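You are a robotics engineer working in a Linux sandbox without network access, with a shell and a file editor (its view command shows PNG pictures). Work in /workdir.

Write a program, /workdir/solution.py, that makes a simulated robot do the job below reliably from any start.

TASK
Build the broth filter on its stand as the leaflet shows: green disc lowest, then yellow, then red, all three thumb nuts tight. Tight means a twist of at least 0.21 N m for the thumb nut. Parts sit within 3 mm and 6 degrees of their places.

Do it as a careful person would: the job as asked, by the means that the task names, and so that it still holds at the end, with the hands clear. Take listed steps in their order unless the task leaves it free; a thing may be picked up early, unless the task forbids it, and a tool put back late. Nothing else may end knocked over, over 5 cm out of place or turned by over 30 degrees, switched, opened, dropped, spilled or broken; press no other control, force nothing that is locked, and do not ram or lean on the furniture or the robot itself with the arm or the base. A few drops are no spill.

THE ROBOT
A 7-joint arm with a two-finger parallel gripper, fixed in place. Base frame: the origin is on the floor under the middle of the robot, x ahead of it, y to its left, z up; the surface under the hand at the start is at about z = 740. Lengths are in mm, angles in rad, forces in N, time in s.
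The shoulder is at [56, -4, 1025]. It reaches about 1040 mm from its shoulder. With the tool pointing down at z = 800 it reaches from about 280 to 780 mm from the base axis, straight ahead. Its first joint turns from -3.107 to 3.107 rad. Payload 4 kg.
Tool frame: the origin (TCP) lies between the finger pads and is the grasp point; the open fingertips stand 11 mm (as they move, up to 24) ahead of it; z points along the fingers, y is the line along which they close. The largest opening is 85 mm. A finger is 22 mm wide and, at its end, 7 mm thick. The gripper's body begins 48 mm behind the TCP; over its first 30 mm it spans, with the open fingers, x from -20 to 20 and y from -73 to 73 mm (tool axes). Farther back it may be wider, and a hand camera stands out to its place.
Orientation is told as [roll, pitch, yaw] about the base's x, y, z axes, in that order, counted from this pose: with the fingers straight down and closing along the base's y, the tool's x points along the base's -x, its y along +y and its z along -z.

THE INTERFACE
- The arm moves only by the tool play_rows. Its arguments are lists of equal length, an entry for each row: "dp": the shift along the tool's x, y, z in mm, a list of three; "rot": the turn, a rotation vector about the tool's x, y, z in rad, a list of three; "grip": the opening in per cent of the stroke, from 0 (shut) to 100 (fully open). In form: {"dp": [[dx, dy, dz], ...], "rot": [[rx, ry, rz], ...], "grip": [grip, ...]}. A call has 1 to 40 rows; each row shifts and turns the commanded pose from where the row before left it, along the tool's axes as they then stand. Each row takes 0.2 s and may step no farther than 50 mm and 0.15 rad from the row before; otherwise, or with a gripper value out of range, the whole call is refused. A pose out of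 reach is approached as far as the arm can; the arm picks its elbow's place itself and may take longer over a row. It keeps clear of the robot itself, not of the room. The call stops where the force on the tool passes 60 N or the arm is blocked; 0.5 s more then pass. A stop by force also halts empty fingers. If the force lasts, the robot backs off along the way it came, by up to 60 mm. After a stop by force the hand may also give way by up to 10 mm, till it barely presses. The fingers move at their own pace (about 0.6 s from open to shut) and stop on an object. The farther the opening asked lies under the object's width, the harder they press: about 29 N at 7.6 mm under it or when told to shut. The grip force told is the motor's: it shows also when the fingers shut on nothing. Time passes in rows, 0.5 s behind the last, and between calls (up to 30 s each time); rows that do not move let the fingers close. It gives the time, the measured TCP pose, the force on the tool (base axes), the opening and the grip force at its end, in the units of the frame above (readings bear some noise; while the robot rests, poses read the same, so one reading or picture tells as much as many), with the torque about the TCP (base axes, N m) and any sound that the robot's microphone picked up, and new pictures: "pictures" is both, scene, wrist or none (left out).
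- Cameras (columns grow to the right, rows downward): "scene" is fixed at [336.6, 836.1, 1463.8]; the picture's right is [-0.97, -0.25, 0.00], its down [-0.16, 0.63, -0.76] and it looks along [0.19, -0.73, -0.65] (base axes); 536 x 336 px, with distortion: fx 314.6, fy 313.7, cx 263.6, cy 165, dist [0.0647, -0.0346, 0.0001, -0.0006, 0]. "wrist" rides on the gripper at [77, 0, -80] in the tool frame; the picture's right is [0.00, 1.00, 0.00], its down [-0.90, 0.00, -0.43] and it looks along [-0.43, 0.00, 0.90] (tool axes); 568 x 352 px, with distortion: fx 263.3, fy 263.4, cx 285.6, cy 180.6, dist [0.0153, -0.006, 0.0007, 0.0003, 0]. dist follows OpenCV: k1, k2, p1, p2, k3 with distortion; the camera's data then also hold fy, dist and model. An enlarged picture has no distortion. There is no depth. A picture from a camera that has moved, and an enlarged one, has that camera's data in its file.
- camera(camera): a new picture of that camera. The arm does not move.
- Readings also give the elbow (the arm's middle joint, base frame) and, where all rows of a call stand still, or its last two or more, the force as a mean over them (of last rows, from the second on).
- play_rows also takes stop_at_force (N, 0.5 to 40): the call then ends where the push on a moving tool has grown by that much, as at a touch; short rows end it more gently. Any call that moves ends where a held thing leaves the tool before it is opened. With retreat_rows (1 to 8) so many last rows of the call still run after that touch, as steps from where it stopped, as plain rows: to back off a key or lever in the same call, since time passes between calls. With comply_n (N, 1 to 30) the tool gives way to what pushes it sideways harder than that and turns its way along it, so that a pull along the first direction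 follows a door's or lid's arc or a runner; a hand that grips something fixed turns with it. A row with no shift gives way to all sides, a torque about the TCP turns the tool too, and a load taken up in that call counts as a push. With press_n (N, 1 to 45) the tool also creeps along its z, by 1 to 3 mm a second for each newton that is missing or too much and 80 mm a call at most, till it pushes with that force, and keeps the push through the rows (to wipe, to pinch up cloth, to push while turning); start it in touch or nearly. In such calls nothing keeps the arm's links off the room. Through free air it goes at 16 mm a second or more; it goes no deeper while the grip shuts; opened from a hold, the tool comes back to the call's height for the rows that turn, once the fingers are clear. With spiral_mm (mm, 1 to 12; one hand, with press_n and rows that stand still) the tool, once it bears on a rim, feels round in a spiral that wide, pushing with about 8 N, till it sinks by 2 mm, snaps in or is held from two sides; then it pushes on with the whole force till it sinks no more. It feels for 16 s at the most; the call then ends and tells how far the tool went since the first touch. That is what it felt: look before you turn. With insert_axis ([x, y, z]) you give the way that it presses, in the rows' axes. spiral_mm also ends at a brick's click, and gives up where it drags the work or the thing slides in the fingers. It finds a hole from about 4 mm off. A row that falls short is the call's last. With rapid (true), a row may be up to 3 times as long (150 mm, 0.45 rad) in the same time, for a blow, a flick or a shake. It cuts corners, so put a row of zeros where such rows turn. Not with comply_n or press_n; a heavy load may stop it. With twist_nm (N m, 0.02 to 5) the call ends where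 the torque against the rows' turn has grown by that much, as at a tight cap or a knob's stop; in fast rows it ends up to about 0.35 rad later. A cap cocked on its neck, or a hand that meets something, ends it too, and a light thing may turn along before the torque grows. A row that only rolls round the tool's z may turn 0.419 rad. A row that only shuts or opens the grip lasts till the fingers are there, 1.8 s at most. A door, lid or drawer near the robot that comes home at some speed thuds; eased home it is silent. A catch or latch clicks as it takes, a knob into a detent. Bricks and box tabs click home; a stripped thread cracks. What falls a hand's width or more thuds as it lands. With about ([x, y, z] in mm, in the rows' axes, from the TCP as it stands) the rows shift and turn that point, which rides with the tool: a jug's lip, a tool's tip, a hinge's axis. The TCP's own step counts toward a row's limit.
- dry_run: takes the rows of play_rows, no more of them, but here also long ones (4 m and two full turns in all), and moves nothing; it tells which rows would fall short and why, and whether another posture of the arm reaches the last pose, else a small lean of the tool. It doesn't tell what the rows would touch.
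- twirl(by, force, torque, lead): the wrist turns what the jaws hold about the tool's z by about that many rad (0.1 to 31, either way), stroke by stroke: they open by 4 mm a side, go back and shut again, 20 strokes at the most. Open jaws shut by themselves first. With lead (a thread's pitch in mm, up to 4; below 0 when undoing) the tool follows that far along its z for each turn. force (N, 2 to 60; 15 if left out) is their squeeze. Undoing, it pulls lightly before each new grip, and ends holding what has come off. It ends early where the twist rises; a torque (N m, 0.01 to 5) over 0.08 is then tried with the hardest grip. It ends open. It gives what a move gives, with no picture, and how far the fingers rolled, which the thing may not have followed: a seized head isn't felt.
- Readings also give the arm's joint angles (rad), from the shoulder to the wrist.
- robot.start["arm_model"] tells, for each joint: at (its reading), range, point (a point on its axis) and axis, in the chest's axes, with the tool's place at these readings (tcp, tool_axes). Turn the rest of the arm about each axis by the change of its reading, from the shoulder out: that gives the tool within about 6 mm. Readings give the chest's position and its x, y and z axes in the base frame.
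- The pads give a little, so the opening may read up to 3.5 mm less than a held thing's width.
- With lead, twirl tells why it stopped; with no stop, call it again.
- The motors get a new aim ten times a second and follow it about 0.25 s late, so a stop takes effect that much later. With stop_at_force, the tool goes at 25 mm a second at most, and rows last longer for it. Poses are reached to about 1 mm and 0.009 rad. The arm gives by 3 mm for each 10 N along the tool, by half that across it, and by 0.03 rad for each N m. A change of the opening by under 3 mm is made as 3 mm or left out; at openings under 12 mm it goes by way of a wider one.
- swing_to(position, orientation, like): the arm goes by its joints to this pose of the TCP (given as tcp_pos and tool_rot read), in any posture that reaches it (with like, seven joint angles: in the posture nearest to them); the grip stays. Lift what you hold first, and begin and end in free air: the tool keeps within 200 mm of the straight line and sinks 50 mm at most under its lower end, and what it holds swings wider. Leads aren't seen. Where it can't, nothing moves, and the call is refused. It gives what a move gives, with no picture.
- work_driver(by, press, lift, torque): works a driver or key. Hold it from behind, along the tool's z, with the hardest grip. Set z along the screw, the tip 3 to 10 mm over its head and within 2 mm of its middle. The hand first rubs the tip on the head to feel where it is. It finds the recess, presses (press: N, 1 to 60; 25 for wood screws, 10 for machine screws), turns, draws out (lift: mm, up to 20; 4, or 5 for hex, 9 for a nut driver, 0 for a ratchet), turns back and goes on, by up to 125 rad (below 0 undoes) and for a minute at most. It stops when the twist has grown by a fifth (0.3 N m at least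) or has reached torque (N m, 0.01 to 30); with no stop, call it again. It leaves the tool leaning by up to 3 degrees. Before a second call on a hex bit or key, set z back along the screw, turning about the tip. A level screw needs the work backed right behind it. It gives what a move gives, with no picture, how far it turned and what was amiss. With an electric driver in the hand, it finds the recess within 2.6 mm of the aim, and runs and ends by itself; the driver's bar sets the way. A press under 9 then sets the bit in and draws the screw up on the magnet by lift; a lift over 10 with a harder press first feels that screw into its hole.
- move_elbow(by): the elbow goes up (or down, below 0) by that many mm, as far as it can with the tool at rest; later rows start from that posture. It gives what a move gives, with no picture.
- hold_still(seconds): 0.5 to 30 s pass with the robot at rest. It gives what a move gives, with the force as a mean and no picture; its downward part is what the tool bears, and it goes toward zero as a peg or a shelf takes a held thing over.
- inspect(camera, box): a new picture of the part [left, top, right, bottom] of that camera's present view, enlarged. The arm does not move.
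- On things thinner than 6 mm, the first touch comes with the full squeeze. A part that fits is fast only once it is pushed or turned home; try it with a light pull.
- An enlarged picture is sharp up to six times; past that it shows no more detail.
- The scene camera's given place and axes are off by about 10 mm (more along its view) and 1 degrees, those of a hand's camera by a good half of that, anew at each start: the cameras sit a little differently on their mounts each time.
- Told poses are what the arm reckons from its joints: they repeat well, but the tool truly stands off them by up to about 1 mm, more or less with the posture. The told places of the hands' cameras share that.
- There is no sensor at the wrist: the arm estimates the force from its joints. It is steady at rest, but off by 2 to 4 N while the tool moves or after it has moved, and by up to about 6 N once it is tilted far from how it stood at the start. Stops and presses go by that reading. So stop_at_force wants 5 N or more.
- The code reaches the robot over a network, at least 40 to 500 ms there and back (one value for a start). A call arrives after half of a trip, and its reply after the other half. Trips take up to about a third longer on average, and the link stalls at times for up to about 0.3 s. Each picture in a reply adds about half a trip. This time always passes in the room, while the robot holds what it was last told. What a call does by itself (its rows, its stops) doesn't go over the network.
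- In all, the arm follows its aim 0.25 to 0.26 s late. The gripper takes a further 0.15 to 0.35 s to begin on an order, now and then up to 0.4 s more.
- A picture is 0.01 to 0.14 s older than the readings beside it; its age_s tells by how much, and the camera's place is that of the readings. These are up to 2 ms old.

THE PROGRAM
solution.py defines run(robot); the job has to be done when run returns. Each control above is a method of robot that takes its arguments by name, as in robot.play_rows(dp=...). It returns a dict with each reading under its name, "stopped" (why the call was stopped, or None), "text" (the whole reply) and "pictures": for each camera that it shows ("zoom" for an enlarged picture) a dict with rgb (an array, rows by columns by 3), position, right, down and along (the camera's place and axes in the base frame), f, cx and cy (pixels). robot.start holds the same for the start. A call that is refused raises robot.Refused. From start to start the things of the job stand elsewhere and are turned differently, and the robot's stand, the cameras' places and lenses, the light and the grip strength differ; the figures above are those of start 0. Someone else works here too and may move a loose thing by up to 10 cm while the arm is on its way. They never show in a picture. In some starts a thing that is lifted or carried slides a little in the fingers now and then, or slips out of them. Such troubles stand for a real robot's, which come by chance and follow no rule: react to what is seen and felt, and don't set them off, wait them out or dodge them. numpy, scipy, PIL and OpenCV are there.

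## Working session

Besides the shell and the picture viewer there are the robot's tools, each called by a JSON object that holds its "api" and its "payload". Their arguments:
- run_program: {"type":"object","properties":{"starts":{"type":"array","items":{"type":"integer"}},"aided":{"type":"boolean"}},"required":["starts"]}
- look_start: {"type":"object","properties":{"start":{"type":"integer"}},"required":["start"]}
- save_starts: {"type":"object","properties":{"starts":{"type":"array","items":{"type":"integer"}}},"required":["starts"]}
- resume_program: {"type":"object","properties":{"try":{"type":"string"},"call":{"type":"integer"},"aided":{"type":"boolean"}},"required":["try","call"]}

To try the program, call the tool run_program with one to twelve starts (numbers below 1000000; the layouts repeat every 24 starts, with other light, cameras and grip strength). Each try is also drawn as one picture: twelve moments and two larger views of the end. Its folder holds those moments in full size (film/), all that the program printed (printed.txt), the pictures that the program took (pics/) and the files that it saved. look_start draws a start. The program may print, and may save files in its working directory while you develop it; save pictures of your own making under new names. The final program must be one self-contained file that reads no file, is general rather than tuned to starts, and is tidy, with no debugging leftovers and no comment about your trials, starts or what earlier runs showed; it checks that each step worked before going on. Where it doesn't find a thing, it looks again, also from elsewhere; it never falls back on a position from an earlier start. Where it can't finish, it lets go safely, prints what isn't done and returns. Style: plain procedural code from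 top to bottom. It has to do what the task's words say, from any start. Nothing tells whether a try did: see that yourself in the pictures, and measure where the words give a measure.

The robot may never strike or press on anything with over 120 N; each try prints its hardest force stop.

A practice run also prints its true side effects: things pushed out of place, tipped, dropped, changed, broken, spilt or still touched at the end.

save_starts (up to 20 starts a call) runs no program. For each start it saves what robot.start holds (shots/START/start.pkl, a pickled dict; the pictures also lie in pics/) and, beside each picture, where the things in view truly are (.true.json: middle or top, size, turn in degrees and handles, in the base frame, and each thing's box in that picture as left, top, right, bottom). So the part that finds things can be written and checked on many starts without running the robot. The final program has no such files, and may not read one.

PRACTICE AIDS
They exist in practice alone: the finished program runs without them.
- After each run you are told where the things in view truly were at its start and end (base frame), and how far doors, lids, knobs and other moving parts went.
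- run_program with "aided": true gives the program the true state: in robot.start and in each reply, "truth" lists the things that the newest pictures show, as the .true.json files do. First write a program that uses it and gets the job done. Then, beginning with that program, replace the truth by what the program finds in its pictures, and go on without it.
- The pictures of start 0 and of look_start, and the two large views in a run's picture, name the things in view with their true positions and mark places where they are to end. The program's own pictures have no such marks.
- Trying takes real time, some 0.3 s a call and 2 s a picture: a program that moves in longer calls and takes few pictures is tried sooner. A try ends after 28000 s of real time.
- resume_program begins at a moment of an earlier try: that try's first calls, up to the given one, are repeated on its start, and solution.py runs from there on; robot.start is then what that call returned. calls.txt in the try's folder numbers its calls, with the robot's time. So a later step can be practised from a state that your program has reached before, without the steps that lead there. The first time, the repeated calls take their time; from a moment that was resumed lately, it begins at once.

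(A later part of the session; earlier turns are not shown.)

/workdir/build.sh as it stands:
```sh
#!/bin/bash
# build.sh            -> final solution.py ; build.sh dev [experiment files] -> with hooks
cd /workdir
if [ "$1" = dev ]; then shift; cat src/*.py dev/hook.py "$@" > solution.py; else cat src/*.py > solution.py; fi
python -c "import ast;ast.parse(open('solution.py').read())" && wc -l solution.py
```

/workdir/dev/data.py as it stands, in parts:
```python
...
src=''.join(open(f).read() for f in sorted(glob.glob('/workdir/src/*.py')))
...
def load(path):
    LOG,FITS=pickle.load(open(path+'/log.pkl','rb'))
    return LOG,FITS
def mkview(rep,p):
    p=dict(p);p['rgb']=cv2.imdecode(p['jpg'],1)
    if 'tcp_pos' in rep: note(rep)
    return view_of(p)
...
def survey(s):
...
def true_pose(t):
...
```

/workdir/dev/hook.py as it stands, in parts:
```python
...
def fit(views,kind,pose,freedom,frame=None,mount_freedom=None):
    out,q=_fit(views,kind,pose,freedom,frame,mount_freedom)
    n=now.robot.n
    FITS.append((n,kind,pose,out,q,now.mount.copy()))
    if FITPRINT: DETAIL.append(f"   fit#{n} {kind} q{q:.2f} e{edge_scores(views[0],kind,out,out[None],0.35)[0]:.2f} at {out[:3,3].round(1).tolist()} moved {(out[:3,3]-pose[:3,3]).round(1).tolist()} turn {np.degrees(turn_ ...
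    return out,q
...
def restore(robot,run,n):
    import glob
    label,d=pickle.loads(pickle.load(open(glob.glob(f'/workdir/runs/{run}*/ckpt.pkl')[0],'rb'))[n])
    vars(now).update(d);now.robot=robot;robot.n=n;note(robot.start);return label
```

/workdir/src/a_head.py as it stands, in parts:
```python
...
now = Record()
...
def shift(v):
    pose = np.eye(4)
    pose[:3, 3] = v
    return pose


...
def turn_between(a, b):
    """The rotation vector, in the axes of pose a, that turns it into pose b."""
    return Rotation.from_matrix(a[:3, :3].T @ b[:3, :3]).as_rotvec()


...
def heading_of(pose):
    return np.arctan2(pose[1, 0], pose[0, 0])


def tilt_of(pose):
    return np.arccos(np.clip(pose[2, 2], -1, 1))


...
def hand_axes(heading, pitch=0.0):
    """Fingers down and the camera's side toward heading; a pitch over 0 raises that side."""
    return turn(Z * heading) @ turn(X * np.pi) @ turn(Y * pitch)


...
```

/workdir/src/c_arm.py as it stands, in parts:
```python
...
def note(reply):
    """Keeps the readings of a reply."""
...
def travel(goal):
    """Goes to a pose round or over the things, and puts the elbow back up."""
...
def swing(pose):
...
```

```bash
cd /workdir && cat src/f_look.py src/g_grasp.py src/h_skills.py src/z_run.py
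```

```text
# ---------------------------------------------------------------- looking round

FAN_STEP = np.radians(20)
BIG = ("red", "green", "yellow", "hopper", "funnel", "block", "stand", "ring", "beaker", "sleeve")


def azimuth_of(point):
    return np.arctan2(point[1] - now.shoulder[1], point[0] - now.shoulder[0])


def things_of(kind):
    return [thing for thing in now.things if thing.kind == kind]


def widen_area(things):
    """Adds things to the area that is known to be free of walls."""
    now.spread = np.vstack([now.spread] + [apply(t.pose, SHAPES[t.kind].cloud)[::3, :2] for t in things])
    base = circle(220, 0, 12)[:, :2] + now.shoulder[:2]
    now.area = ConvexHull(np.vstack([now.spread, base])).equations


def overview_pose(azimuth):
    out = apply(turn(Z * azimuth), X * 430)
    return shift(now.shoulder * [1, 1, 0] + out + Z * (TABLE + 400)) @ hand_axes(azimuth, 0.54)


def outlooks(target, distances, count, lowest=0.0):
    """Safe tool poses from which the camera sees a point, from ways as different as may be."""
    points, options = obstacles(), []
    for distance in distances:
        for swivel in np.radians([0, 45, -45, 85, -85, 120, -120]):
            for pitch in (0.44, 0.7, 0.15):
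                axes = hand_axes(azimuth_of(target) + swivel, pitch)
                pose = shift(target - apply(axes @ CAMERA, [0, -0.1 * distance, distance])) @ axes
                q = posture(pose)
                if (q is not None and pose[2, 3] > lowest and overhang(pose, now.gap) < 30
                        and clearance(pose, now.gap, points, q, load_points()) > 35):
                    options.append(pose)
    chosen = options[:1]
    while chosen and len(chosen) < min(count, len(options)):
        chosen.append(max(options, key=lambda p: min(np.linalg.norm(turn_between(p, c)) for c in chosen)))
    return sorted(chosen, key=lambda p: posture(p)[6])


def landmarks(views):
    """Rough places of the parts that are the easiest to see."""
    chart, found = chart_of(views, now.shoulder + X * 250, 800, 3.0), []
    for kind in ("red", "green", "yellow", "hopper", "ring"):
        free = [pose for _, pose in candidates(chart, kind, least=0.7)
                if 250 < np.linalg.norm(pose[:2, 3]) < 980 and not is_taken(pose, 40, found)]
        found += [Record(kind=kind, pose=pose, seat=None) for pose in free[:NEEDED[kind]]]
    return found


def sweep():
    """Photos from above, over as wide a fan as the things that they show."""
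    views, visited, wanted = [], [], [round(azimuth_of(now.pose[:3, 3]) / FAN_STEP)]
    while wanted:
        visited.append(min(wanted, key=lambda k: abs(k * FAN_STEP - azimuth_of(now.pose[:3, 3]))))
        travel(overview_pose(visited[-1] * FAN_STEP))
        views.append(photo())
        marks = landmarks(views)
        steps = [azimuth_of(mark.pose[:3, 3]) / FAN_STEP for mark in marks] or [0]
        wanted = [k for k in range(int(np.ceil(min(steps) - 0.8)), int(max(steps) + 10.3) - 9) if k not in visited]
    return views, marks


def align_camera(views, marks):
    """Corrects the camera's place on the hand so that all views agree on where the parts are."""
    sightings = []
    for i, mark in enumerate(marks):
        for view in views:
            if mark.kind != "hopper" and in_sight(view, apply(mark.pose, SHAPES[mark.kind].cloud)).all():
                pose, quality = fit_standing([view], mark.kind, mark.pose, 28)
                if quality > 0.35:
                    sightings.append((i, view, project(view, pose[:3, 3] + Z * 17)))

    def errors(unknowns):
        now.mount = shift(unknowns[:3]) @ turn(unknowns[3:6] / 500)
        places = [mark.pose[:3, 3] + [*moved, 17] for mark, moved in zip(marks, unknowns[6:].reshape(-1, 2))]
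        return np.concatenate([project(view, places[i]) - pixel for i, view, pixel in sightings] + [unknowns / 40])

    errors(least_squares(errors, np.zeros(6 + 2 * len(marks)), loss="soft_l1", f_scale=0.4).x)
    now.doubt = 1.5


def take_stock(views, kinds, middle, reach):
    """Adds the things of some kinds that are still missing and that the views show round a place."""
    fine, coarse = chart_of(views, middle, reach, 2.0), chart_of(views, middle, reach, 5.0)
    for kind in kinds:
        missing = NEEDED.get(kind, 1) - len(things_of(kind))
        if missing:
            now.things += spot(coarse if kind in ("stand", "block") else fine, kind, now.things, missing)


def set_stand(pose):
    """Notes where the stand is, with all that sits on it."""
    now.stand.pose = pose
    for thing in now.things:
        if thing.seat is not None:
            thing.pose = pose @ thing.seat


def study_stand():
    """Measures the stand from several sides, and with it the camera's place once more."""
    views = []
    for pose in outlooks(apply(now.stand.pose, Z * 215), (270, 240, 320), 4):
        travel(pose)
        views.append(close_up(apply(now.stand.pose, SHAPES["stand"].cloud), 5))
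    pose, _ = fit_standing(views, "stand", now.stand.pose, 20)
    for _ in range(3):
        pose, quality = fit(views, "stand", pose, [2, 2, 0.5, 0.001, 0.001, 0.02], None, [1, 1, 1] + [0.003] * 3)
    if quality < 0.25:
        raise Trouble("the stand could not be measured")
    set_stand(pose)


def survey():
    """Finds the things on the table and calibrates the hand's camera on them."""
    move(shift(Z * max(0, TABLE + 400 - now.pose[2, 3])) @ now.pose)
    swing(overview_pose(round(azimuth_of(now.pose[:3, 3]) / FAN_STEP) * FAN_STEP))
    views, marks = sweep()
    if len(marks) < 3:
        raise Trouble("the parts were not found")
    widen_area(marks)
    middle = np.mean([mark.pose[:3, 3] for mark in marks], axis=0)
    for pose in outlooks(middle, (480, 440), 3, TABLE + 320):
        travel(pose)
        views.append(photo())
    align_camera(views, marks)
    take_stock(views, BIG, now.shoulder + X * 250, 800)
    widen_area(now.things)
    now.stand = things_of("stand")[0]
    study_stand()
    take_stock(views, ("nut", "washer"), now.shoulder + X * 250, 800)


# ---------------------------------------------------------------- choosing grasps

def grip(width, opening, tip, offset=0.0, roll=0.0, pitch=0.0):
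    """How a part is taken: the fingertips' height on it, and for a hold by its wall the offset from its axis."""
    return Record(width=width, opening=opening, tip=tip, offset=offset, roll=roll, pitch=pitch)


GRIPS = {"sleeve": grip(18, 40, 50, pitch=-0.7), "beaker": grip(64, 82, 60), "funnel": grip(72, 85, 13),
         "green": grip(72, 85, 12), "yellow": grip(72, 85, 12), "red": grip(72, 85, 12),
         "ring": grip(6.5, 22, 11.6, offset=38.2), "hopper": grip(5, 22, 37, offset=35.1, roll=0.245),
         "washer": grip(22, 38, 1.8), "nut": grip(28, 44, 4)}
EARED = ("funnel", "hopper")
ON_RODS = {"sleeve": 0.0, "washer": 0.0, "nut": 0.0, "funnel": 0.0, "hopper": 13.5}


def grasp_of(kind, side, lean):
    """The tool's pose in a part's frame, with the camera toward the part's x."""
    hold = GRIPS[kind]
    pitch = hold.pitch + lean
    bite = min(15, (SHAPES[kind].height - hold.tip) / 2)
    tip = [bite * np.sin(pitch), side * hold.offset, hold.tip + 11 * abs(np.sin(pitch))]
    return shift(tip) @ turn(-X * side * hold.roll) @ hand_axes(0, pitch) @ shift(-Z * tip_reach(hold.width))


def hand_cost(poses, gap, points):
    """How ill the hand fits at some poses: out of reach, near things, or out toward a wall."""
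    cost = 0.0
    for pose in poses:
        q = posture(pose)
        if q is None or apply(pose, hand_corners(gap))[:, 2].min() < TABLE + 0.5:
            return np.inf
        room = clearance(pose, gap, points, q)
        if room < 1.5:
            return np.inf
        cost = max(cost, max(0, 18 - room) ** 2 / 25 + max(0, overhang(pose, gap) - 25) ** 2 / 70
                   + 0.15 * q[6] ** 2 + 0.5 * q[4] ** 2 + 20 * max(0, 0.45 - q[3]))
    return cost


def entry_height(kind, seat):
    """How far over its seat a part begins to bear on the rods or on what lies under it."""
    return ROD_TOP - ON_RODS[kind] - seat[2, 3] if kind in ON_RODS else 8.0


def best_seating(kind, seat, in_hand, points):
    """The cost of seating a part that is held so, and the seat turned as suits the hand best."""
    spins = np.radians(np.arange(0, 360, 120 if kind in EARED else 10))
    entry, options = entry_height(kind, seat), []
    for spin in spins:
        pose = now.stand.pose @ seat @ turn(Z * spin) @ inverse(in_hand)
        way = [shift(Z * up) @ pose for up in (0, entry / 2, entry + 25)]
        options.append((hand_cost(way, GRIPS[kind].opening, points), seat @ turn(Z * spin)))
    return min(options, key=lambda option: option[0])


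def choose_grasp(thing, seat):
    """The best tool pose in a thing's frame, and whether it serves to seat the thing as well."""
    kind, points, picks = thing.kind, obstacles([thing]), []
    for lean in (0, 0.14, -0.14, 0.28, -0.28, 0.45, -0.45, 0.62, -0.62):
        for side in (1, -1) if GRIPS[kind].offset else (1,):
            for spin in range(0, 360, 10):
                grasp = turn(Z * np.radians(spin)) @ grasp_of(kind, side, lean)
                way = [thing.pose @ grasp, shift(Z * 45) @ thing.pose @ grasp]
                cost = hand_cost(way, GRIPS[kind].opening, points) + 14 * abs(lean)
                if cost < np.inf:
                    picks.append((cost, grasp, (lean, side, spin % 120 if kind in EARED else 0)))
    if not picks:
        raise Trouble(f"the {kind} cannot be reached")
    picks.sort(key=lambda pick: pick[0])
    best, seatings = (picks[0][0] + 14, picks[0][1], False), {}
    for cost, grasp, hold in picks:
        if cost < best[0] and abs(hold[0]) <= (0 if kind == "nut" else 0.3):
            if hold not in seatings:
                seatings[hold] = best_seating(kind, seat, inverse(grasp), points)[0]
            if cost + seatings[hold] < best[0]:
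                best = (cost + seatings[hold], grasp, True)
    return best[1:]


def free_place(thing):
    """A pose on the table, among the places where the parts lay, that is clear and easy to reach."""
    points, table = obstacles([thing]), ConvexHull(now.spread).equations
    grid = np.stack(np.meshgrid(np.arange(-600, 800, 15.0), np.arange(-800, 800, 15.0)), -1).reshape(-1, 2)
    grid = grid[(grid @ table[:, :2].T + table[:, 2]).max(1) < -SHAPES[thing.kind].radius - 20]
    room = cKDTree(points[:, :2]).query(grid)[0] - SHAPES[thing.kind].radius
    tall = cKDTree(apply(now.stand.pose, RODS)[:, :2]).query(grid)[0]
    span = np.linalg.norm(grid - now.shoulder[:2], axis=1)
    cost = (3 * np.maximum(0, 70 - room) + np.maximum(0, 170 - tall) + np.maximum(0, np.abs(span - 510) - 70)
            + 0.05 * np.linalg.norm(grid - thing.pose[:2, 3], axis=1))
    return shift([*grid[cost.argmin()], TABLE])


# ---------------------------------------------------------------- picking and placing

def look_at(kind, pose, margin):
    return close_up(apply(pose, SHAPES[kind].cloud), margin)


def sight(thing, reach):
    """Measures a loose thing anew. Tells whether it is still about where it was."""
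    pose, quality = fit_standing([look_at(thing.kind, thing.pose, reach + 3)], thing.kind, thing.pose, reach)
    if quality > 0.2:
        thing.pose = pose
    return quality > 0.2


def check_hold():
    """Raises Trouble where the fingers no longer hold the thing."""
    width = GRIPS[now.held.kind].width
    if not max(1.0, width - 5.5) < now.gap < width + 4:
        raise Trouble(f"the {now.held.kind} is not in the fingers")


def measure_hold(view=None):
    """Measures how the held thing lies in the fingers."""
    check_hold()
    kind, pose = now.held.kind, now.pose @ now.in_hand
    view = view or look_at(kind, pose, 9)
    pose = best_shift(view, kind, pose, 7, (now.pose[:3, 0], now.pose[:3, 2]))
    for _ in range(2):
        pose, quality = fit([view], kind, pose, [2, 0.7, 1, 0.02, 0.06, 0.06 if kind in EARED else 0.005], now.pose)
    now.in_hand = inverse(now.pose) @ pose
    return quality


def pick(thing, seat):
    """Takes a thing. Tells whether it is held in a way that serves to seat it."""
    kind = thing.kind
    grasp, serves = choose_grasp(thing, seat)
    now.grip = GRIPS[kind].opening / STROKE * 100
    travel(raised(thing.pose @ grasp, (thing.pose @ grasp)[2, 3] + SHAPES[kind].height - GRIPS[kind].tip + 40))
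    if not sight(thing, 9):
        raise Trouble(f"the {kind} is not where it was")
    settle(shift(Z * (SHAPES[kind].height - GRIPS[kind].tip + 8)) @ thing.pose @ grasp, 1.0)
    if not sight(thing, 3):
        raise Trouble(f"the {kind} is not where it was")
    if move(thing.pose @ grasp, 5.0, stop_at_force=9):
        raise Trouble(f"the fingers met something beside the {kind}")
    set_gap(0)
    now.held, now.in_hand = thing, inverse(now.pose) @ thing.pose
    check_hold()
    move(raised(now.pose, now.pose[2, 3] + 35), 15.0)
    measure_hold()
    return serves


def let_go(rise):
    """Opens the fingers where the held thing now rests, and draws the hand up."""
    thing, now.held = now.held, None
    thing.pose = now.pose @ now.in_hand
    set_gap(min(GRIPS[thing.kind].opening, GRIPS[thing.kind].width + 13))
    move(raised(now.pose, now.pose[2, 3] + rise), 25.0)


def set_down():
    """Puts the held thing upright on a free place of the table."""
    thing, points = now.held, obstacles()
    place = free_place(thing)
    poses = [place @ turn(Z * spin) @ inverse(now.in_hand) for spin in np.radians(np.arange(0, 360, 15))]
    pose = min(poses, key=lambda p: hand_cost([shift(Z * 3) @ p, shift(Z * 45) @ p], GRIPS[thing.kind].opening, points))
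    travel(shift(Z * 25) @ pose)
    check_hold()
    move(shift(-Z * 0.5) @ pose, 4.0, stop_at_force=6)
    let_go(SHAPES[thing.kind].height - GRIPS[thing.kind].tip + 40)
    thing.pose = shift([*thing.pose[:2, 3], TABLE]) @ turn(Z * heading_of(thing.pose))


def sight_seat(kind, seat, reach):
    """Measures anew what the held thing is to go onto, and corrects the stand's place by it."""
    below = [t for t in now.things if t.seat is not None and t.kind != "sleeve"]
    if kind in ON_RODS:
        mark, local = "rod tips", np.eye(4)
        shown = [[*seat[:2, 3], ROD_TOP - 9]] if kind not in EARED else np.array(RODS) + Z * (ROD_TOP - 9)
    elif kind == "beaker":
        mark, local, shown = "stand", np.eye(4), circle(60, PLATE_TOP, 12)
    else:
        top = max(below, key=lambda t: t.seat[2, 3])
        mark, local, shown = top.kind, top.seat, apply(top.seat, circle(42, SHAPES[top.kind].height, 12))
    held = apply(now.pose @ now.in_hand, SHAPES[kind].cloud)
    view = close_up(np.vstack([apply(now.stand.pose, shown), held]), 9)
    measure_hold(view)
    pose = best_shift(view, mark, now.stand.pose @ local, reach)
    pose, quality = fit([view], mark, pose, [2, 2, 0.3, 0, 0, 0.01 if kind in EARED else 0])
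    if quality > 0.2:
        set_stand(pose @ inverse(local))
    return quality


def seat_held(seat):
    """Brings the held thing over its seat, lowers it till it rests there and lets go."""
    thing = now.held
    kind, entry = thing.kind, entry_height(thing.kind, seat)
    cost, seat = best_seating(kind, seat, now.in_hand, obstacles())
    if cost == np.inf:
        raise Trouble(f"the {kind} cannot be seated as it is held")

    def over(height):
        return shift(Z * height) @ now.stand.pose @ seat @ inverse(now.in_hand)

    def height():
        return (now.pose @ now.in_hand)[2, 3] - (now.stand.pose @ seat)[2, 3]

    travel(over(entry + 25))
    sight_seat(kind, seat, 4)
    settle(over(entry + 12))
    sight_seat(kind, seat, 2)
    settle(over(entry + 4))
    aim = 13 if kind == "nut" else 0
    stopped = move(over(aim - 4), 5.0, stop_at_force=8)
    print(kind, "height", round(height(), 1), stopped, now.force, now.gap)
    if height() > aim + 5:
        move(over(entry + 25))
        raise Trouble(f"the {kind} did not go down to its seat")
    return seat


def carry_out(kind, seat):
    loose = [t for t in things_of(kind) if t.seat is None]
    thing = min(loose, key=lambda t: apart(t.pose, shift(now.shoulder)))
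    while not pick(thing, seat):
        set_down()
    seat = seat_held(seat)
    if kind == "nut":
        return tighten(thing, seat)
    let_go(SHAPES[kind].height - GRIPS[kind].tip + 20)
    thing.seat, thing.pose = seat, now.stand.pose @ seat
    pose, quality = fit([look_at(kind, thing.pose, 6)], kind, thing.pose, [2, 2, 2, 0.03, 0.03, 0])
    print("  seated", (inverse(thing.pose) @ pose)[:3, 3].round(1), np.degrees(tilt_of(pose)).round(1), round(quality, 2))


# ---------------------------------------------------------------- the job

def begin(robot):
    vars(now).clear()
    now.robot, now.things, now.held, now.in_hand = robot, [], None, None
    now.mount, now.doubt, now.grip = np.eye(4), 10.0, 100.0
    now.spread, now.area = np.zeros((0, 2)), np.array([[1.0, 0, -2000]])
    note(robot.start)
    learn_arm(robot.start)
    now.lens = view_of(robot.start["pictures"]["wrist"])


def steps():
    """The parts in the order of the leaflet, each with its seat in the stand's frame."""
    order = [("sleeve", rod + Z * PLATE_TOP) for rod in RODS] + [("beaker", Z * RECESS_FLOOR)]
    level = PLATE_TOP + 85
    for kind in ("funnel", "green", "yellow", "red"):
        order += [(kind, Z * level), ("ring", Z * (level + 18.5))]
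        level += 29
    order.append(("hopper", Z * level))
    order += [("washer", rod + Z * (level + 25)) for rod in RODS] + [("nut", rod + Z * (level + 33)) for rod in RODS]
    return [(kind, shift(place)) for kind, place in order]
```

```bash
cd /workdir && cat dev/hook.py dev/e7.py dev/ov.py dev/data.py; ls runs; nproc; free -g
```

```text
# ================= DEV HOOKS
import pickle, time, traceback
LOG=[]
class Spy:
    def __init__(s,r): s.r=r; s.start=r.start; s.Refused=r.Refused; s.n=0; s.truth={}; s.t=0; s.last=None; s.rec('start',{},r.start)
    def rec(s,name,kw,rep):
        pics={}
        for c,p in (rep.get('pictures') or {}).items():
            p=dict(p);p['jpg']=cv2.imencode('.jpg',np.asarray(p.pop('rgb')),[1,97,cv2.IMWRITE_JPEG_SAMPLING_FACTOR,cv2.IMWRITE_JPEG_SAMPLING_FACTOR_444])[1];pics[c]=p
        LOG.append((s.n,name,kw,{k:v for k,v in rep.items() if k!='pictures'},pics))
        s.t=rep.get('time_s',s.t)
        t=rep.get('truth')
        if t is not None: s.last=t['things'] if isinstance(t,dict) else t
    def __getattr__(s,name):
        def f(**kw):
            try: rep=getattr(s.r,name)(**kw)
            except s.Refused as e:
                print('   REFUSED',name,str(e)[:300]);raise
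            s.n+=1;s.rec(name,kw,rep)
            if name not in('inspect','camera') and (VERBOSE or rep.get('stopped')):
                ex={k:v for k,v in kw.items() if k not in('dp','rot','grip','position','orientation','like')}
                extra=[l for l in rep['text'].split('\n') if l.split(':')[0] not in('time_s','tcp_pos','tool_rot','contact_force','wrist_torque','finger_gap','grasp_force','joint angles','elbow','chest position','chest axes','joints allow a turn about the tool\'s z of')]
                (print if rep.get('stopped') and 'stop_at_force' not in kw else DETAIL.append)(f"   #{s.n} t{rep.get('time_s')} {name} n{len(kw.get('dp',[]))} {ex or ''} p{rep.get('tcp_pos')} F{rep.get('contact_force')} g{rep.get('finger_gap')} q3={rep['joint angles'][2]} "+' | '.join(extra))
            return rep
        return f
VERBOSE=True
def truth(name,near=None):
    L=[t for t in now.robot.last or [] if name in t['name']]
    if near is not None: L=sorted(L,key=lambda t:np.linalg.norm(np.array(t['centre'])-near))[:1]
    return [(t['centre'],t['yaw'],t['tilt']) for t in L]
def overlay(view,kind,pose,name):
    im=cv2.resize(view.rgb[...,::-1],None,fx=2,fy=2,interpolation=cv2.INTER_CUBIC)
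    im=(255*(im/255.)**0.7).astype('u1')
    P,_=edges_of(kind,pose,view)
    if len(P):
        for u in project(view,apply(pose,P)): cv2.circle(im,tuple(np.round(u*2+.5).astype(int).tolist()),1,(0,0,255) if kind!='red' else (0,255,0),-1)
    cv2.imwrite(name,im,[1,88])
FITS=[];DETAIL=[]
_fit=fit
def fit(views,kind,pose,freedom,frame=None,mount_freedom=None):
    out,q=_fit(views,kind,pose,freedom,frame,mount_freedom)
    n=now.robot.n
    FITS.append((n,kind,pose,out,q,now.mount.copy()))
    if FITPRINT: DETAIL.append(f"   fit#{n} {kind} q{q:.2f} e{edge_scores(views[0],kind,out,out[None],0.35)[0]:.2f} at {out[:3,3].round(1).tolist()} moved {(out[:3,3]-pose[:3,3]).round(1).tolist()} turn {np.degrees(turn_between(pose,out)).round(1).tolist()}")
    return out,q
FITPRINT=True
_run=globals().get('run')
def run(robot):
    t0=time.process_time()
    try: (globals().get('experiment') or _run)(Spy(robot))
    except Exception as e: print(repr(e),[f'{f.name}:{f.lineno}' for f in traceback.extract_tb(e.__traceback__)])
    print('cpu',round(time.process_time()-t0),'calls',len(LOG))
    open('detail.txt','w').write('\n'.join(DETAIL))
    pickle.dump((LOG,FITS),open('log.pkl','wb'))
CKPT={}
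def checkpoint(label):
    CKPT[now.robot.n]=pickle.dumps((label,{k:v for k,v in vars(now).items() if k!='robot'}))
    print(f'== {label} call {now.robot.n} t {now.robot.t}');DETAIL.append(f'== {label}')
    pickle.dump(CKPT,open('ckpt.pkl','wb'))
def restore(robot,run,n):
    import glob
    label,d=pickle.loads(pickle.load(open(glob.glob(f'/workdir/runs/{run}*/ckpt.pkl')[0],'rb'))[n])
    vars(now).update(d);now.robot=robot;robot.n=n;note(robot.start);return label

RESUME=('012_start0',29)
def experiment(robot):
    global FITPRINT
    FITPRINT=False;first=0
    if RESUME: first=restore(robot,*RESUME)
    else: begin(robot);survey()
    FITPRINT=True
    for i,(kind,seat) in enumerate(steps()):
        if first<=i<LAST: checkpoint(i);carry_out(kind,seat)
    checkpoint(LAST)
LAST=5
# python dev/ov.py run cols scale n:kind[:fitcall] ...   overlays the last fit of kind (made at call fitcall) on the picture of call n
exec(open('/workdir/dev/data.py').read())
LOG,FITS=load(glob.glob('/workdir/runs/'+sys.argv[1]+'*')[0]);cols=int(sys.argv[2]);sc=float(sys.argv[3])
if len(sys.argv)==4:
    print([(n,name[:4]) for n,name,kw,rep,p in LOG if p]);print([(f[0],f[1],round(f[4],2)) for f in FITS][-40:]);sys.exit()
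ims=[]
for a in sys.argv[4:]:
    a=a.split(':');n=int(a[0]);fc=int(a[2]) if len(a)>2 else n
    for m,name,kw,rep,pics in LOG:
        if 'tcp_pos' in rep: note(rep)
        if m==n: break
    v=mkview(rep,list(pics.values())[-1]);im=cv2.resize(v.rgb[...,::-1],None,fx=sc,fy=sc,interpolation=cv2.INTER_CUBIC);im=(255*(im/255.)**0.75).astype('u1')
    for kind in (a[1].split(',') if len(a)>1 and a[1] else []):
        f=[f for f in FITS if f[1]==kind and f[0]<=fc][-1];now.mount=f[5]
        P,_=edges_of(kind,f[3],v)
        for u in project(v,apply(f[3],P)): cv2.circle(im,tuple(np.round((u+.5)*sc-.5).astype(int).tolist()),1,(0,0,255) if kind!='red' else (0,255,0),-1)
    cv2.putText(im,':'.join(a),(5,16),0,.5,(0,255,255),1)
    c=np.zeros((int(352*sc)+1,int(568*sc)+1,3),'u1');c[:im.shape[0],:im.shape[1]]=im[:c.shape[0],:c.shape[1]];ims.append(c)
while len(ims)%cols: ims.append(ims[0]*0)
cv2.imwrite('/tmp/m.png',np.vstack([np.hstack(ims[i:i+cols]) for i in range(0,len(ims),cols)]))
import pickle,glob,sys,numpy as np,cv2
sys.path.insert(0,'/workdir')
src=''.join(open(f).read() for f in sorted(glob.glob('/workdir/src/*.py')))
exec(compile(src,'src','exec'))
now.doubt=0.8;now.things=[];now.held=None
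KIND={"filter stand":"stand","steel beaker":"beaker","funnel plate":"funnel","seal ring":"ring","fine filter disc":"green","medium filter disc":"yellow","coarse filter disc":"red","filter hopper":"hopper","long sleeve":"sleeve","thick washer":"washer","thumb nut":"nut"}
def load(path):
    LOG,FITS=pickle.load(open(path+'/log.pkl','rb'))
    return LOG,FITS
def mkview(rep,p):
    p=dict(p);p['rgb']=cv2.imdecode(p['jpg'],1)
    if 'tcp_pos' in rep: note(rep)
    return view_of(p)
def things_of(rep):
    t=rep.get('truth')
    if t is None: return []
    return t['things'] if isinstance(t,dict) else t
def survey(s):
    path=[p for r in('008','009','010') for p in glob.glob(f'/workdir/runs/{r}_start{s}')][0]
    LOG,_=load(path);views=[];zooms=[];T=[];start=None
    now.mount=np.eye(4)
    for n,name,kw,rep,pics in LOG:
        if 'tcp_pos' in rep: note(rep)
        for t in things_of(rep):
            if not any(t['name']==u['name'] and np.linalg.norm(np.array(t['centre'])-u['centre'])<5 for u in T): T.append(t)
        if name=='start': start=(rep,pics);learn_arm(rep)
        if name=='camera': views.append(mkview(rep,pics['wrist']))
        if name=='inspect': zooms.append(mkview(rep,pics['zoom']))
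    return views,zooms,T,start
def true_pose(t):
    k=KIND[t['name']];c=np.array(t['centre'],float);a=np.radians(t['yaw']+90)
    if k in('funnel','hopper'):
        # bbox centre is 19 mm toward the ear at yaw+90
        c=c-19*np.array([np.cos(a),np.sin(a),0])
    if k=='stand': c=c-15*np.array([np.cos(a),np.sin(a),0])
    c[2]=t['foot_top_z'][0]
    return k,shift(c)@turn(Z*a)
003_start6
004_start0
005_start0
006_start0
007_start0
008_start4
008_start6
009_start0
009_start1
009_start10
009_start11
009_start12
009_start2
009_start3
009_start5
009_start7
009_start8
009_start9
010_start13
010_start14
010_start15
010_start16
010_start17
010_start18
010_start19
010_start20
010_start21
010_start22
010_start23
011_start0
011_start7
012_start0
013_start0
014_start0
2
               total        used        free      shared  buff/cache   available
Mem:               3           0           3           0           0           3
Swap:              0           0           0
```

```bash
cd /workdir && python dev/ov.py 014_start0 2 1.4 37:sleeve "40:sleeve,rod tips" "45:sleeve,rod tips" && cat runs/014_start0/detail.txt | cut -c1-230
```

```text
== 0
   #30 t83.8 play_rows n15  p[399.5, -338.5, 903.1] F[-3.2, -1.2, -1.1] g40.3 q3=0.387 
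   fit#31 sleeve q0.41 e0.50 at [402.0, -342.9, 752.0] moved [-0.0, 0.1, -0.0] turn [0.0, 0.0, 0.0]
   #32 t85.5 play_rows n4  p[402.6, -336.0, 868.6] F[-2.7, -0.9, -2.4] g40.3 q3=0.426 
   fit#33 sleeve q0.27 e0.39 at [401.7, -343.2, 752.0] moved [-0.3, -0.3, -0.0] turn [0.0, 0.0, 0.0]
   #34 t88.2 play_rows n10 {'stop_at_force': 9} p[401.8, -337.1, 826.1] F[-1.9, -0.2, -2.5] g40.3 q3=0.436 
   #35 t89.6 play_rows n1  p[401.7, -337.0, 826.2] F[-1.8, -0.6, -2.3] g17.5 q3=0.436 mean force: [-1.85, -0.4, -2.43]
   #36 t91.0 play_rows n4  p[402.5, -336.5, 861.6] F[-4.4, -1.7, -2.2] g17.5 q3=0.436 
   fit#37 sleeve q0.52 e0.37 at [402.5, -336.8, 790.5] moved [-0.0, 0.0, -0.1] turn [-0.1, 0.2, -0.2]
   fit#37 sleeve q0.53 e0.37 at [402.4, -336.9, 790.4] moved [-0.0, -0.1, -0.1] turn [-0.1, 0.1, -0.1]
   #38 t98.8 play_rows n33  p[584.1, -4.9, 1107.7] F[-1.2, 1.9, 0.4] g17.5 q3=0.564 
   #39 t101.0 swing_to n0  p[583.3, -4.5, 1108.8] F[-1.8, 1.6, 0.8] g17.5 q3=0.016 
   fit#40 sleeve q0.26 e0.25 at [582.9, -11.0, 1041.3] moved [0.5, -0.9, -0.3] turn [0.5, 0.3, -0.3]
   fit#40 sleeve q0.33 e0.25 at [583.0, -11.0, 1041.0] moved [0.1, -0.0, -0.2] turn [-0.1, 0.0, -0.0]
   fit#40 rod tips q0.32 e0.28 at [579.8, 71.5, 744.3] moved [-0.3, 1.2, -0.6] turn [0.0, 0.0, 0.0]
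   #41 t102.5 play_rows n3  p[584.7, 1.3, 1092.6] F[-2.7, 1.5, 1.0] g17.5 q3=0.016 
   #42 t103.3 play_rows n1  p[583.5, 1.7, 1092.8] F[-2.5, 1.4, 0.4] g17.5 q3=0.014 
   #43 t104.1 play_rows n1  p[583.7, 2.2, 1092.1] F[-1.3, 2.3, -0.6] g17.5 q3=0.014 
   #44 t104.9 play_rows n1  p[583.9, 1.1, 1091.8] F[-1.2, 1.0, 0.7] g17.5 q3=0.014 
   fit#45 sleeve q0.36 e0.33 at [583.7, -0.4, 1021.6] moved [-0.0, 0.4, -0.2] turn [-0.3, -0.0, 0.0]
   fit#45 sleeve q0.36 e0.32 at [583.8, -0.0, 1021.4] moved [0.0, 0.3, -0.2] turn [-0.3, 0.0, -0.0]
   fit#45 rod tips q0.27 e0.28 at [579.6, 72.5, 744.2] moved [-0.2, 1.5, -0.2] turn [0.0, 0.0, 0.0]
   #46 t105.9 play_rows n1  p[583.8, -0.6, 1086.7] F[-0.9, 1.6, 1.1] g17.5 q3=0.017 
   #47 t106.7 play_rows n1  p[584.2, -1.9, 1086.7] F[-1.7, 2.1, -1.3] g17.5 q3=0.019 
   #48 t107.5 play_rows n1  p[582.9, -0.7, 1087.0] F[0.1, 1.1, 0.2] g17.5 q3=0.017 
   #49 t108.3 play_rows n1  p[584.6, -1.8, 1086.5] F[-1.1, 1.4, 2.0] g17.5 q3=0.017 
   #50 t109.7 play_rows n40 {'stop_at_force': 8} p[583.3, -1.5, 1082.9] F[-1.1, 1.4, 0.6] g17.5 q3=0.017 stopped in row 4: the force on the tool changed by as much as was asked; the commanded pose now lies on the row's line, as fa
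   #51 t110.5 play_rows n1  p[583.9, -1.3, 1107.5] F[0.0, 1.8, -0.6] g17.5 q3=0.019 
```

View /tmp/m.png

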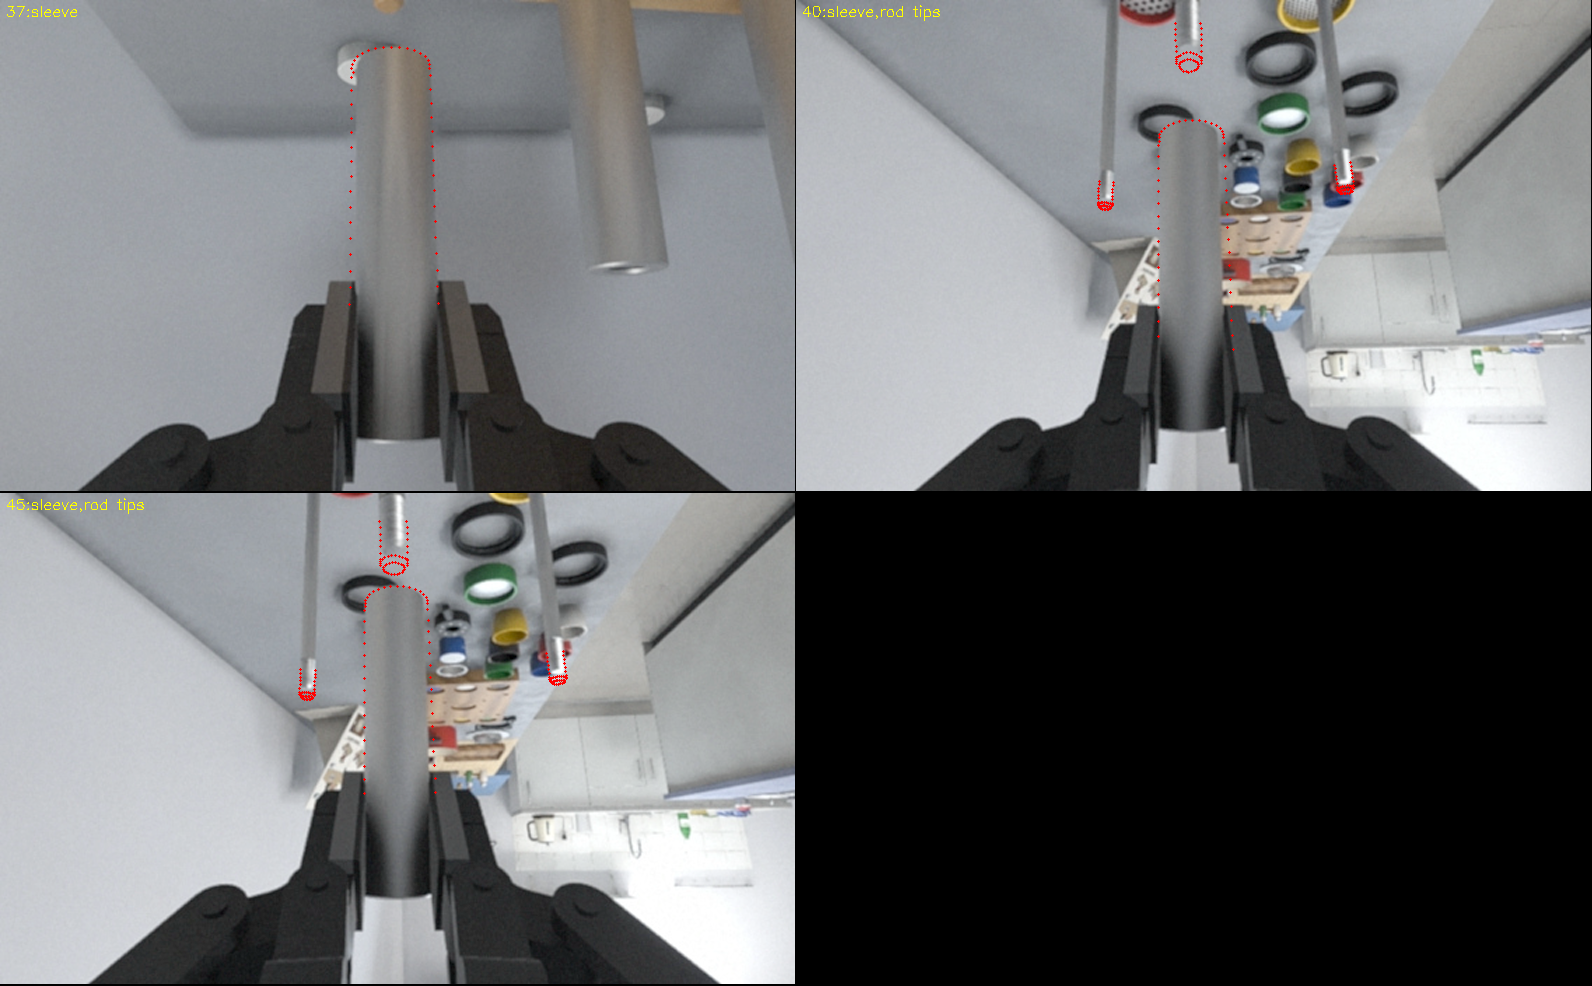

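```bash
cd /workdir && cat > /tmp/a.py <<'E'
exec(open('/workdir/dev/data.py').read())
np.set_printoptions(precision=2,suppress=True)
LOG,FITS=load('runs/012_start0')
for f in FITS:
    if f[1]=='stand': print(f[0],f[3][:3,3],np.degrees(heading_of(f[3])).round(2),np.degrees(tilt_of(f[3])).round(2),round(f[4],2),f[5][:3,3],Rotation.from_matrix(f[5][:3,:3]).as_rotvec()*1000)
print([(n,name[:4]) for n,name,kw,rep,p in LOG if p])
v,z,T,st=survey(0)
for t in T:
    if 'stand' in t['name']: print(t,true_pose(t))
print(pickle.load(open('dev/mounts.pkl','rb'))[0])
E
python /tmp/a.py; python dev/ov.py 014_start0 1 2.6 "45" && python - <<'E'
import cv2
im=cv2.imread('/tmp/m.png');cv2.imwrite('/tmp/m.png',im[:450,450:1150])
E
```

```text
19 [581.48  42.18 741.44] 92.72 0.0 0.25 [ 0.13 -3.75 -9.34] [-3.69 -3.76  3.64]
19 [580.92  71.07 741.93] -87.4 0.0 0.47 [ 0.13 -3.75 -9.34] [-3.69 -3.76  3.64]
29 [579.68  71.85 742.21] -87.41 0.0 0.35 [ 0.13 -3.75 -9.34] [-3.69 -3.76  3.64]
29 [579.56  71.46 743.47] -87.49 0.11 0.46 [-1.29 -2.09 -8.58] [-0.75 -0.54  3.03]
29 [579.57  71.32 744.46] -87.43 0.18 0.51 [-1.79 -1.49 -8.6 ] [0.38 0.84 1.74]
29 [579.56  71.28 744.88] -87.38 0.22 0.51 [-1.9  -1.29 -8.74] [0.71 1.18 1.06]
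[(0, 'star'), (4, 'came'), (6, 'came'), (9, 'came'), (11, 'came'), (13, 'came'), (15, 'came'), (17, 'came'), (19, 'came'), (22, 'insp'), (24, 'insp'), (27, 'insp'), (29, 'insp'), (31, 'insp'), (36, 'insp')]
{'name': 'filter stand', 'centre': [581.0, 57.0, 874.0], 'size': [180.0, 160.0, 268.0], 'yaw': -178.0, 'tilt': 0, 'foot_top_z': [740.0, 1008.0]} ('stand', array([[  0.03,   1.  ,   0.  , 580.48],
       [ -1.  ,   0.03,   0.  ,  71.99],
       [  0.  ,   0.  ,   1.  , 740.  ],
       [  0.  ,   0.  ,   0.  ,   1.  ]]))
[[  1.    -0.    -0.01   0.43]
 [  0.     1.     0.    -3.26]
 [  0.01  -0.     1.   -10.03]
 [  0.     0.     0.     1.  ]]
```

View /tmp/m.png

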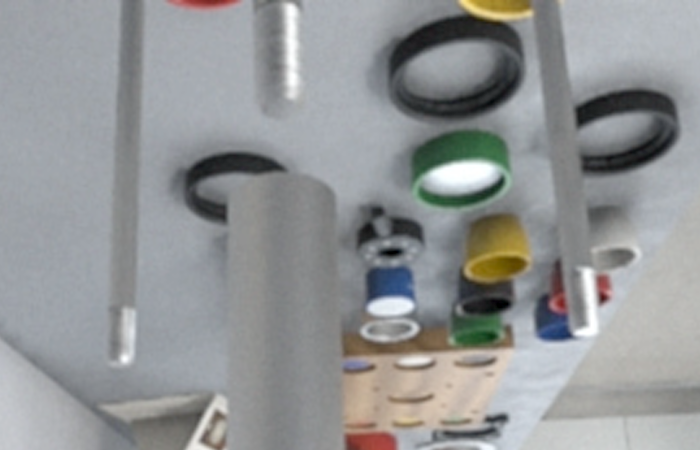

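```bash
cd /workdir && python dev/ov.py 012_start0 2 1.5 22:stand:29 24:stand:29 27:stand:29 29:stand:29
```

```text
(no output)
```

View /tmp/m.png

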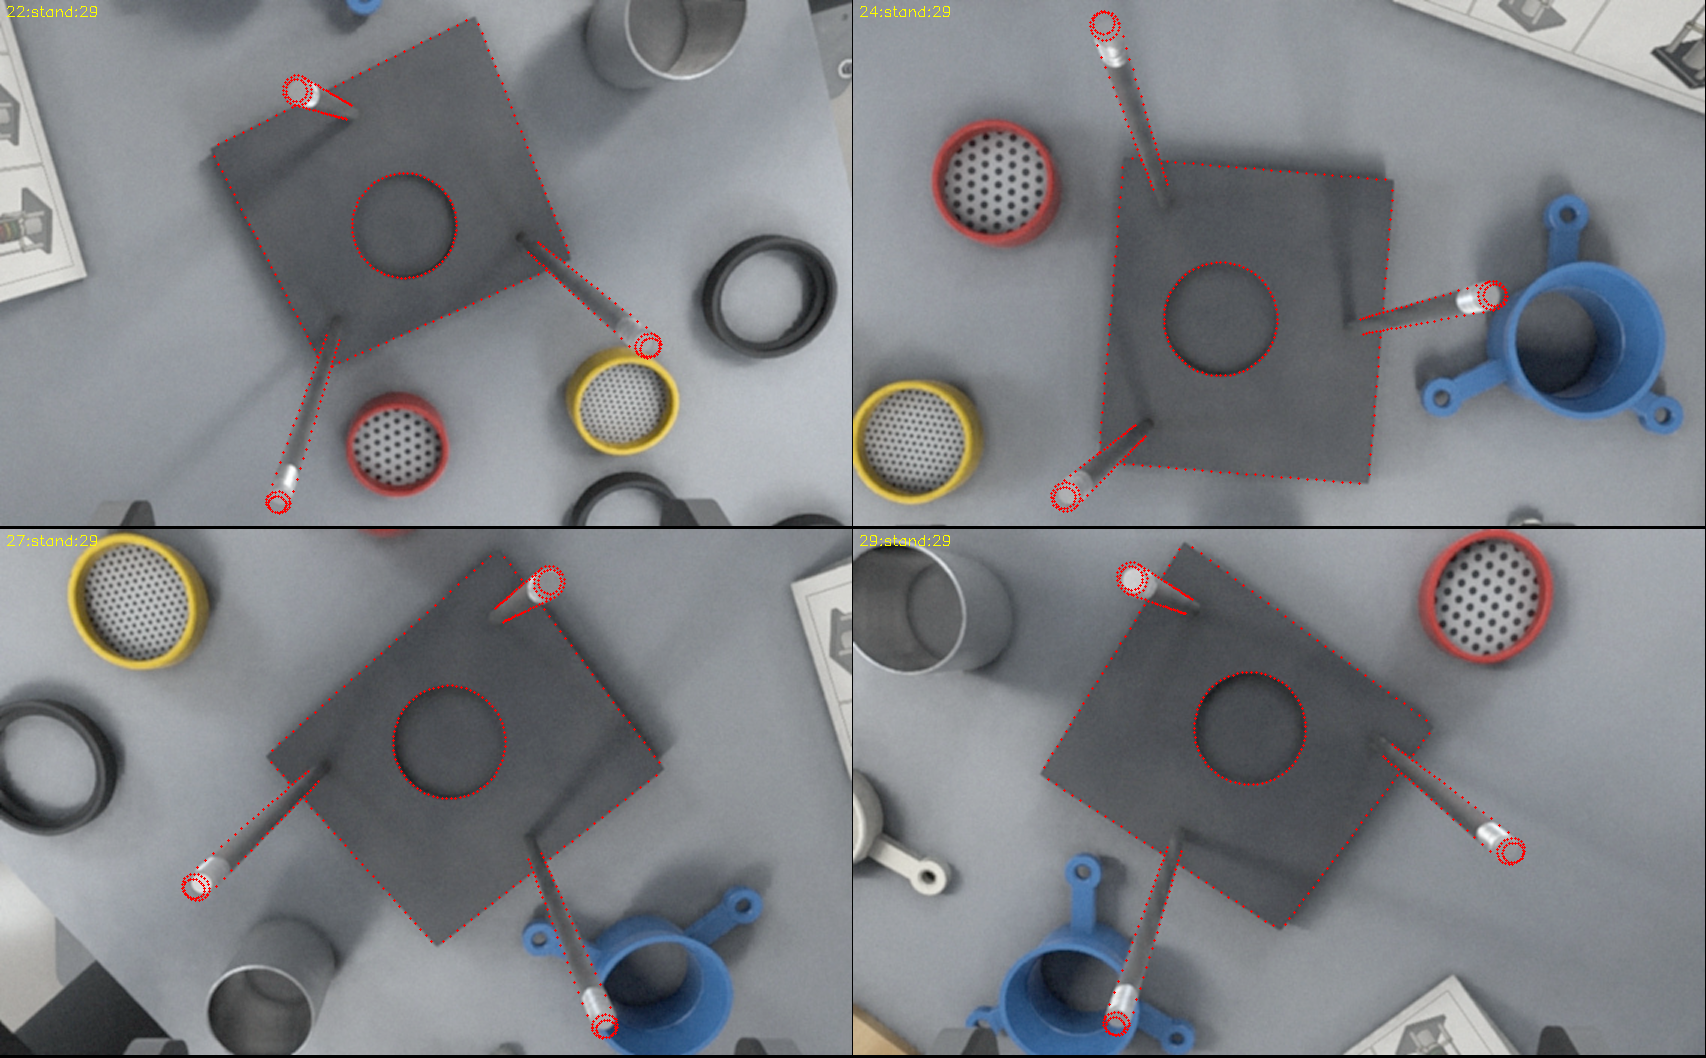

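```bash
cd /workdir && cat > /tmp/a.py <<'E'
import sys,re,glob,pickle
base=open('/workdir/dev/data.py').read()
for PT in (16,18,20,22):
  for run in ('012_start0','011_start7'):
    code=base.replace("exec(compile(src,","src=src.replace('76.0, 268.0, 16.0, 12.0','76.0, 268.0, %f, %f')\nexec(compile(src,"%(PT,PT-4))
    exec(code)
    np.set_printoptions(precision=2,suppress=True)
    LOG,FITS=load('runs/'+run)
    fs=[f for f in FITS if f[1]=='stand']
    views=[]
    for n,name,kw,rep,pics in LOG:
        if 'tcp_pos' in rep: note(rep)
        if name=='inspect' and n<=fs[-1][0]: views.append(mkview(rep,pics['zoom']))
    views=views[-4:]
    now.mount=fs[-4][5].copy();pose=fs[-4][3].copy();pose[2,3]=740
    for _ in range(6):
        pose,q=fit(views,'stand',pose,[2, 2, 0.5, 0.001, 0.001, 0.02], None, [1, 1, 1] + [0.003] * 3)
    print(PT,run,len(views),pose[:3,3],np.degrees(tilt_of(pose)).round(2),round(q,3),now.mount[:3,3],Rotation.from_matrix(now.mount[:3,:3]).as_rotvec()*1000)
E
python /tmp/a.py
```

```text
16 012_start0 4 [579.56  71.25 745.27] 0.22 0.516 [-1.95 -1.2  -8.93] [0.73 1.43 0.27]
16 011_start7 4 [489.11 375.86 739.42] 0.09 0.508 [  1.33   1.79 -14.75] [  7.22  -1.51 -21.27]
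18 012_start0 4 [579.57  71.25 743.45] 0.23 0.535 [-1.93 -1.37 -8.85] [0.42 1.33 0.67]
18 011_start7 4 [489.45 375.86 742.89] 0.05 0.613 [  1.29   1.51 -14.86] [ 5.96 -2.88 -4.45]
20 012_start0 4 [579.49  71.33 740.31] 0.23 0.558 [-1.94 -0.97 -8.96] [1.28 1.43 0.06]
20 011_start7 4 [489.48 375.83 740.11] 0.06 0.636 [  1.15   1.58 -14.86] [ 6.19 -2.42 -5.35]
22 012_start0 4 [579.56  71.26 739.34] 0.24 0.595 [-1.98 -1.24 -8.69] [0.75 1.42 0.81]
22 011_start7 4 [489.46 375.87 738.87] 0.05 0.683 [  1.26   1.4  -14.71] [ 5.78 -2.84 -4.18]
```

```bash
cd /workdir && sed -i 's/76.0, 268.0, 16.0, 12.0/76.0, 268.0, 20.0, 16.0/' src/a_head.py && cat > dev/e8.py <<'E'
def experiment(robot):
    global VERBOSE
    VERBOSE=False
    restore(robot,'012_start0',29)
    np.set_printoptions(precision=1,suppress=True)
    goal=shift([520,-60,1090])@hand_axes(1.5,-0.7)
    travel(goal);swing(goal)
    aim=goal
    def go(d,n=1,tag=''):
        nonlocal aim
        d=np.array(d,float)
        note(robot.play_rows(dp=[(aim[:3,:3].T@d/n).tolist()]*n,rot=[[0,0,0]]*n,grip=[100]*n))
        aim=shift(d)@aim
        return (now.pose[:3,3]-aim[:3,3]).round(1).tolist()
    print('swing',now.pose[:3,3]-goal[:3,3],turn_between(goal,now.pose)*1000)
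    print('still',[go([0,0,0]) for _ in range(3)])
    print('+x.5',[go([.5,0,0]) for _ in range(5)])
    print('-x.5',[go([-.5,0,0]) for _ in range(5)])
    print('+y.5',[go([0,.5,0]) for _ in range(5)])
    print('-y.5',[go([0,-.5,0]) for _ in range(5)])
    print('down8',[go([0,0,-8],2) for _ in range(5)])
    print('still',[go([0,0,0]) for _ in range(2)])
    print('up8',[go([0,0,8],2) for _ in range(5)])
    print('y5',[go([0,5*(-1)**i,0],1) for i in range(6)])
    print('still',[go([0,0,0],5) for _ in range(2)])
    print('x5',[go([5*(-1)**i,0,0],1) for i in range(6)])
    print('still',[go([0,0,0],5) for _ in range(2)])
E
./build.sh dev dev/e8.py
```

```text
1306 solution.py
```

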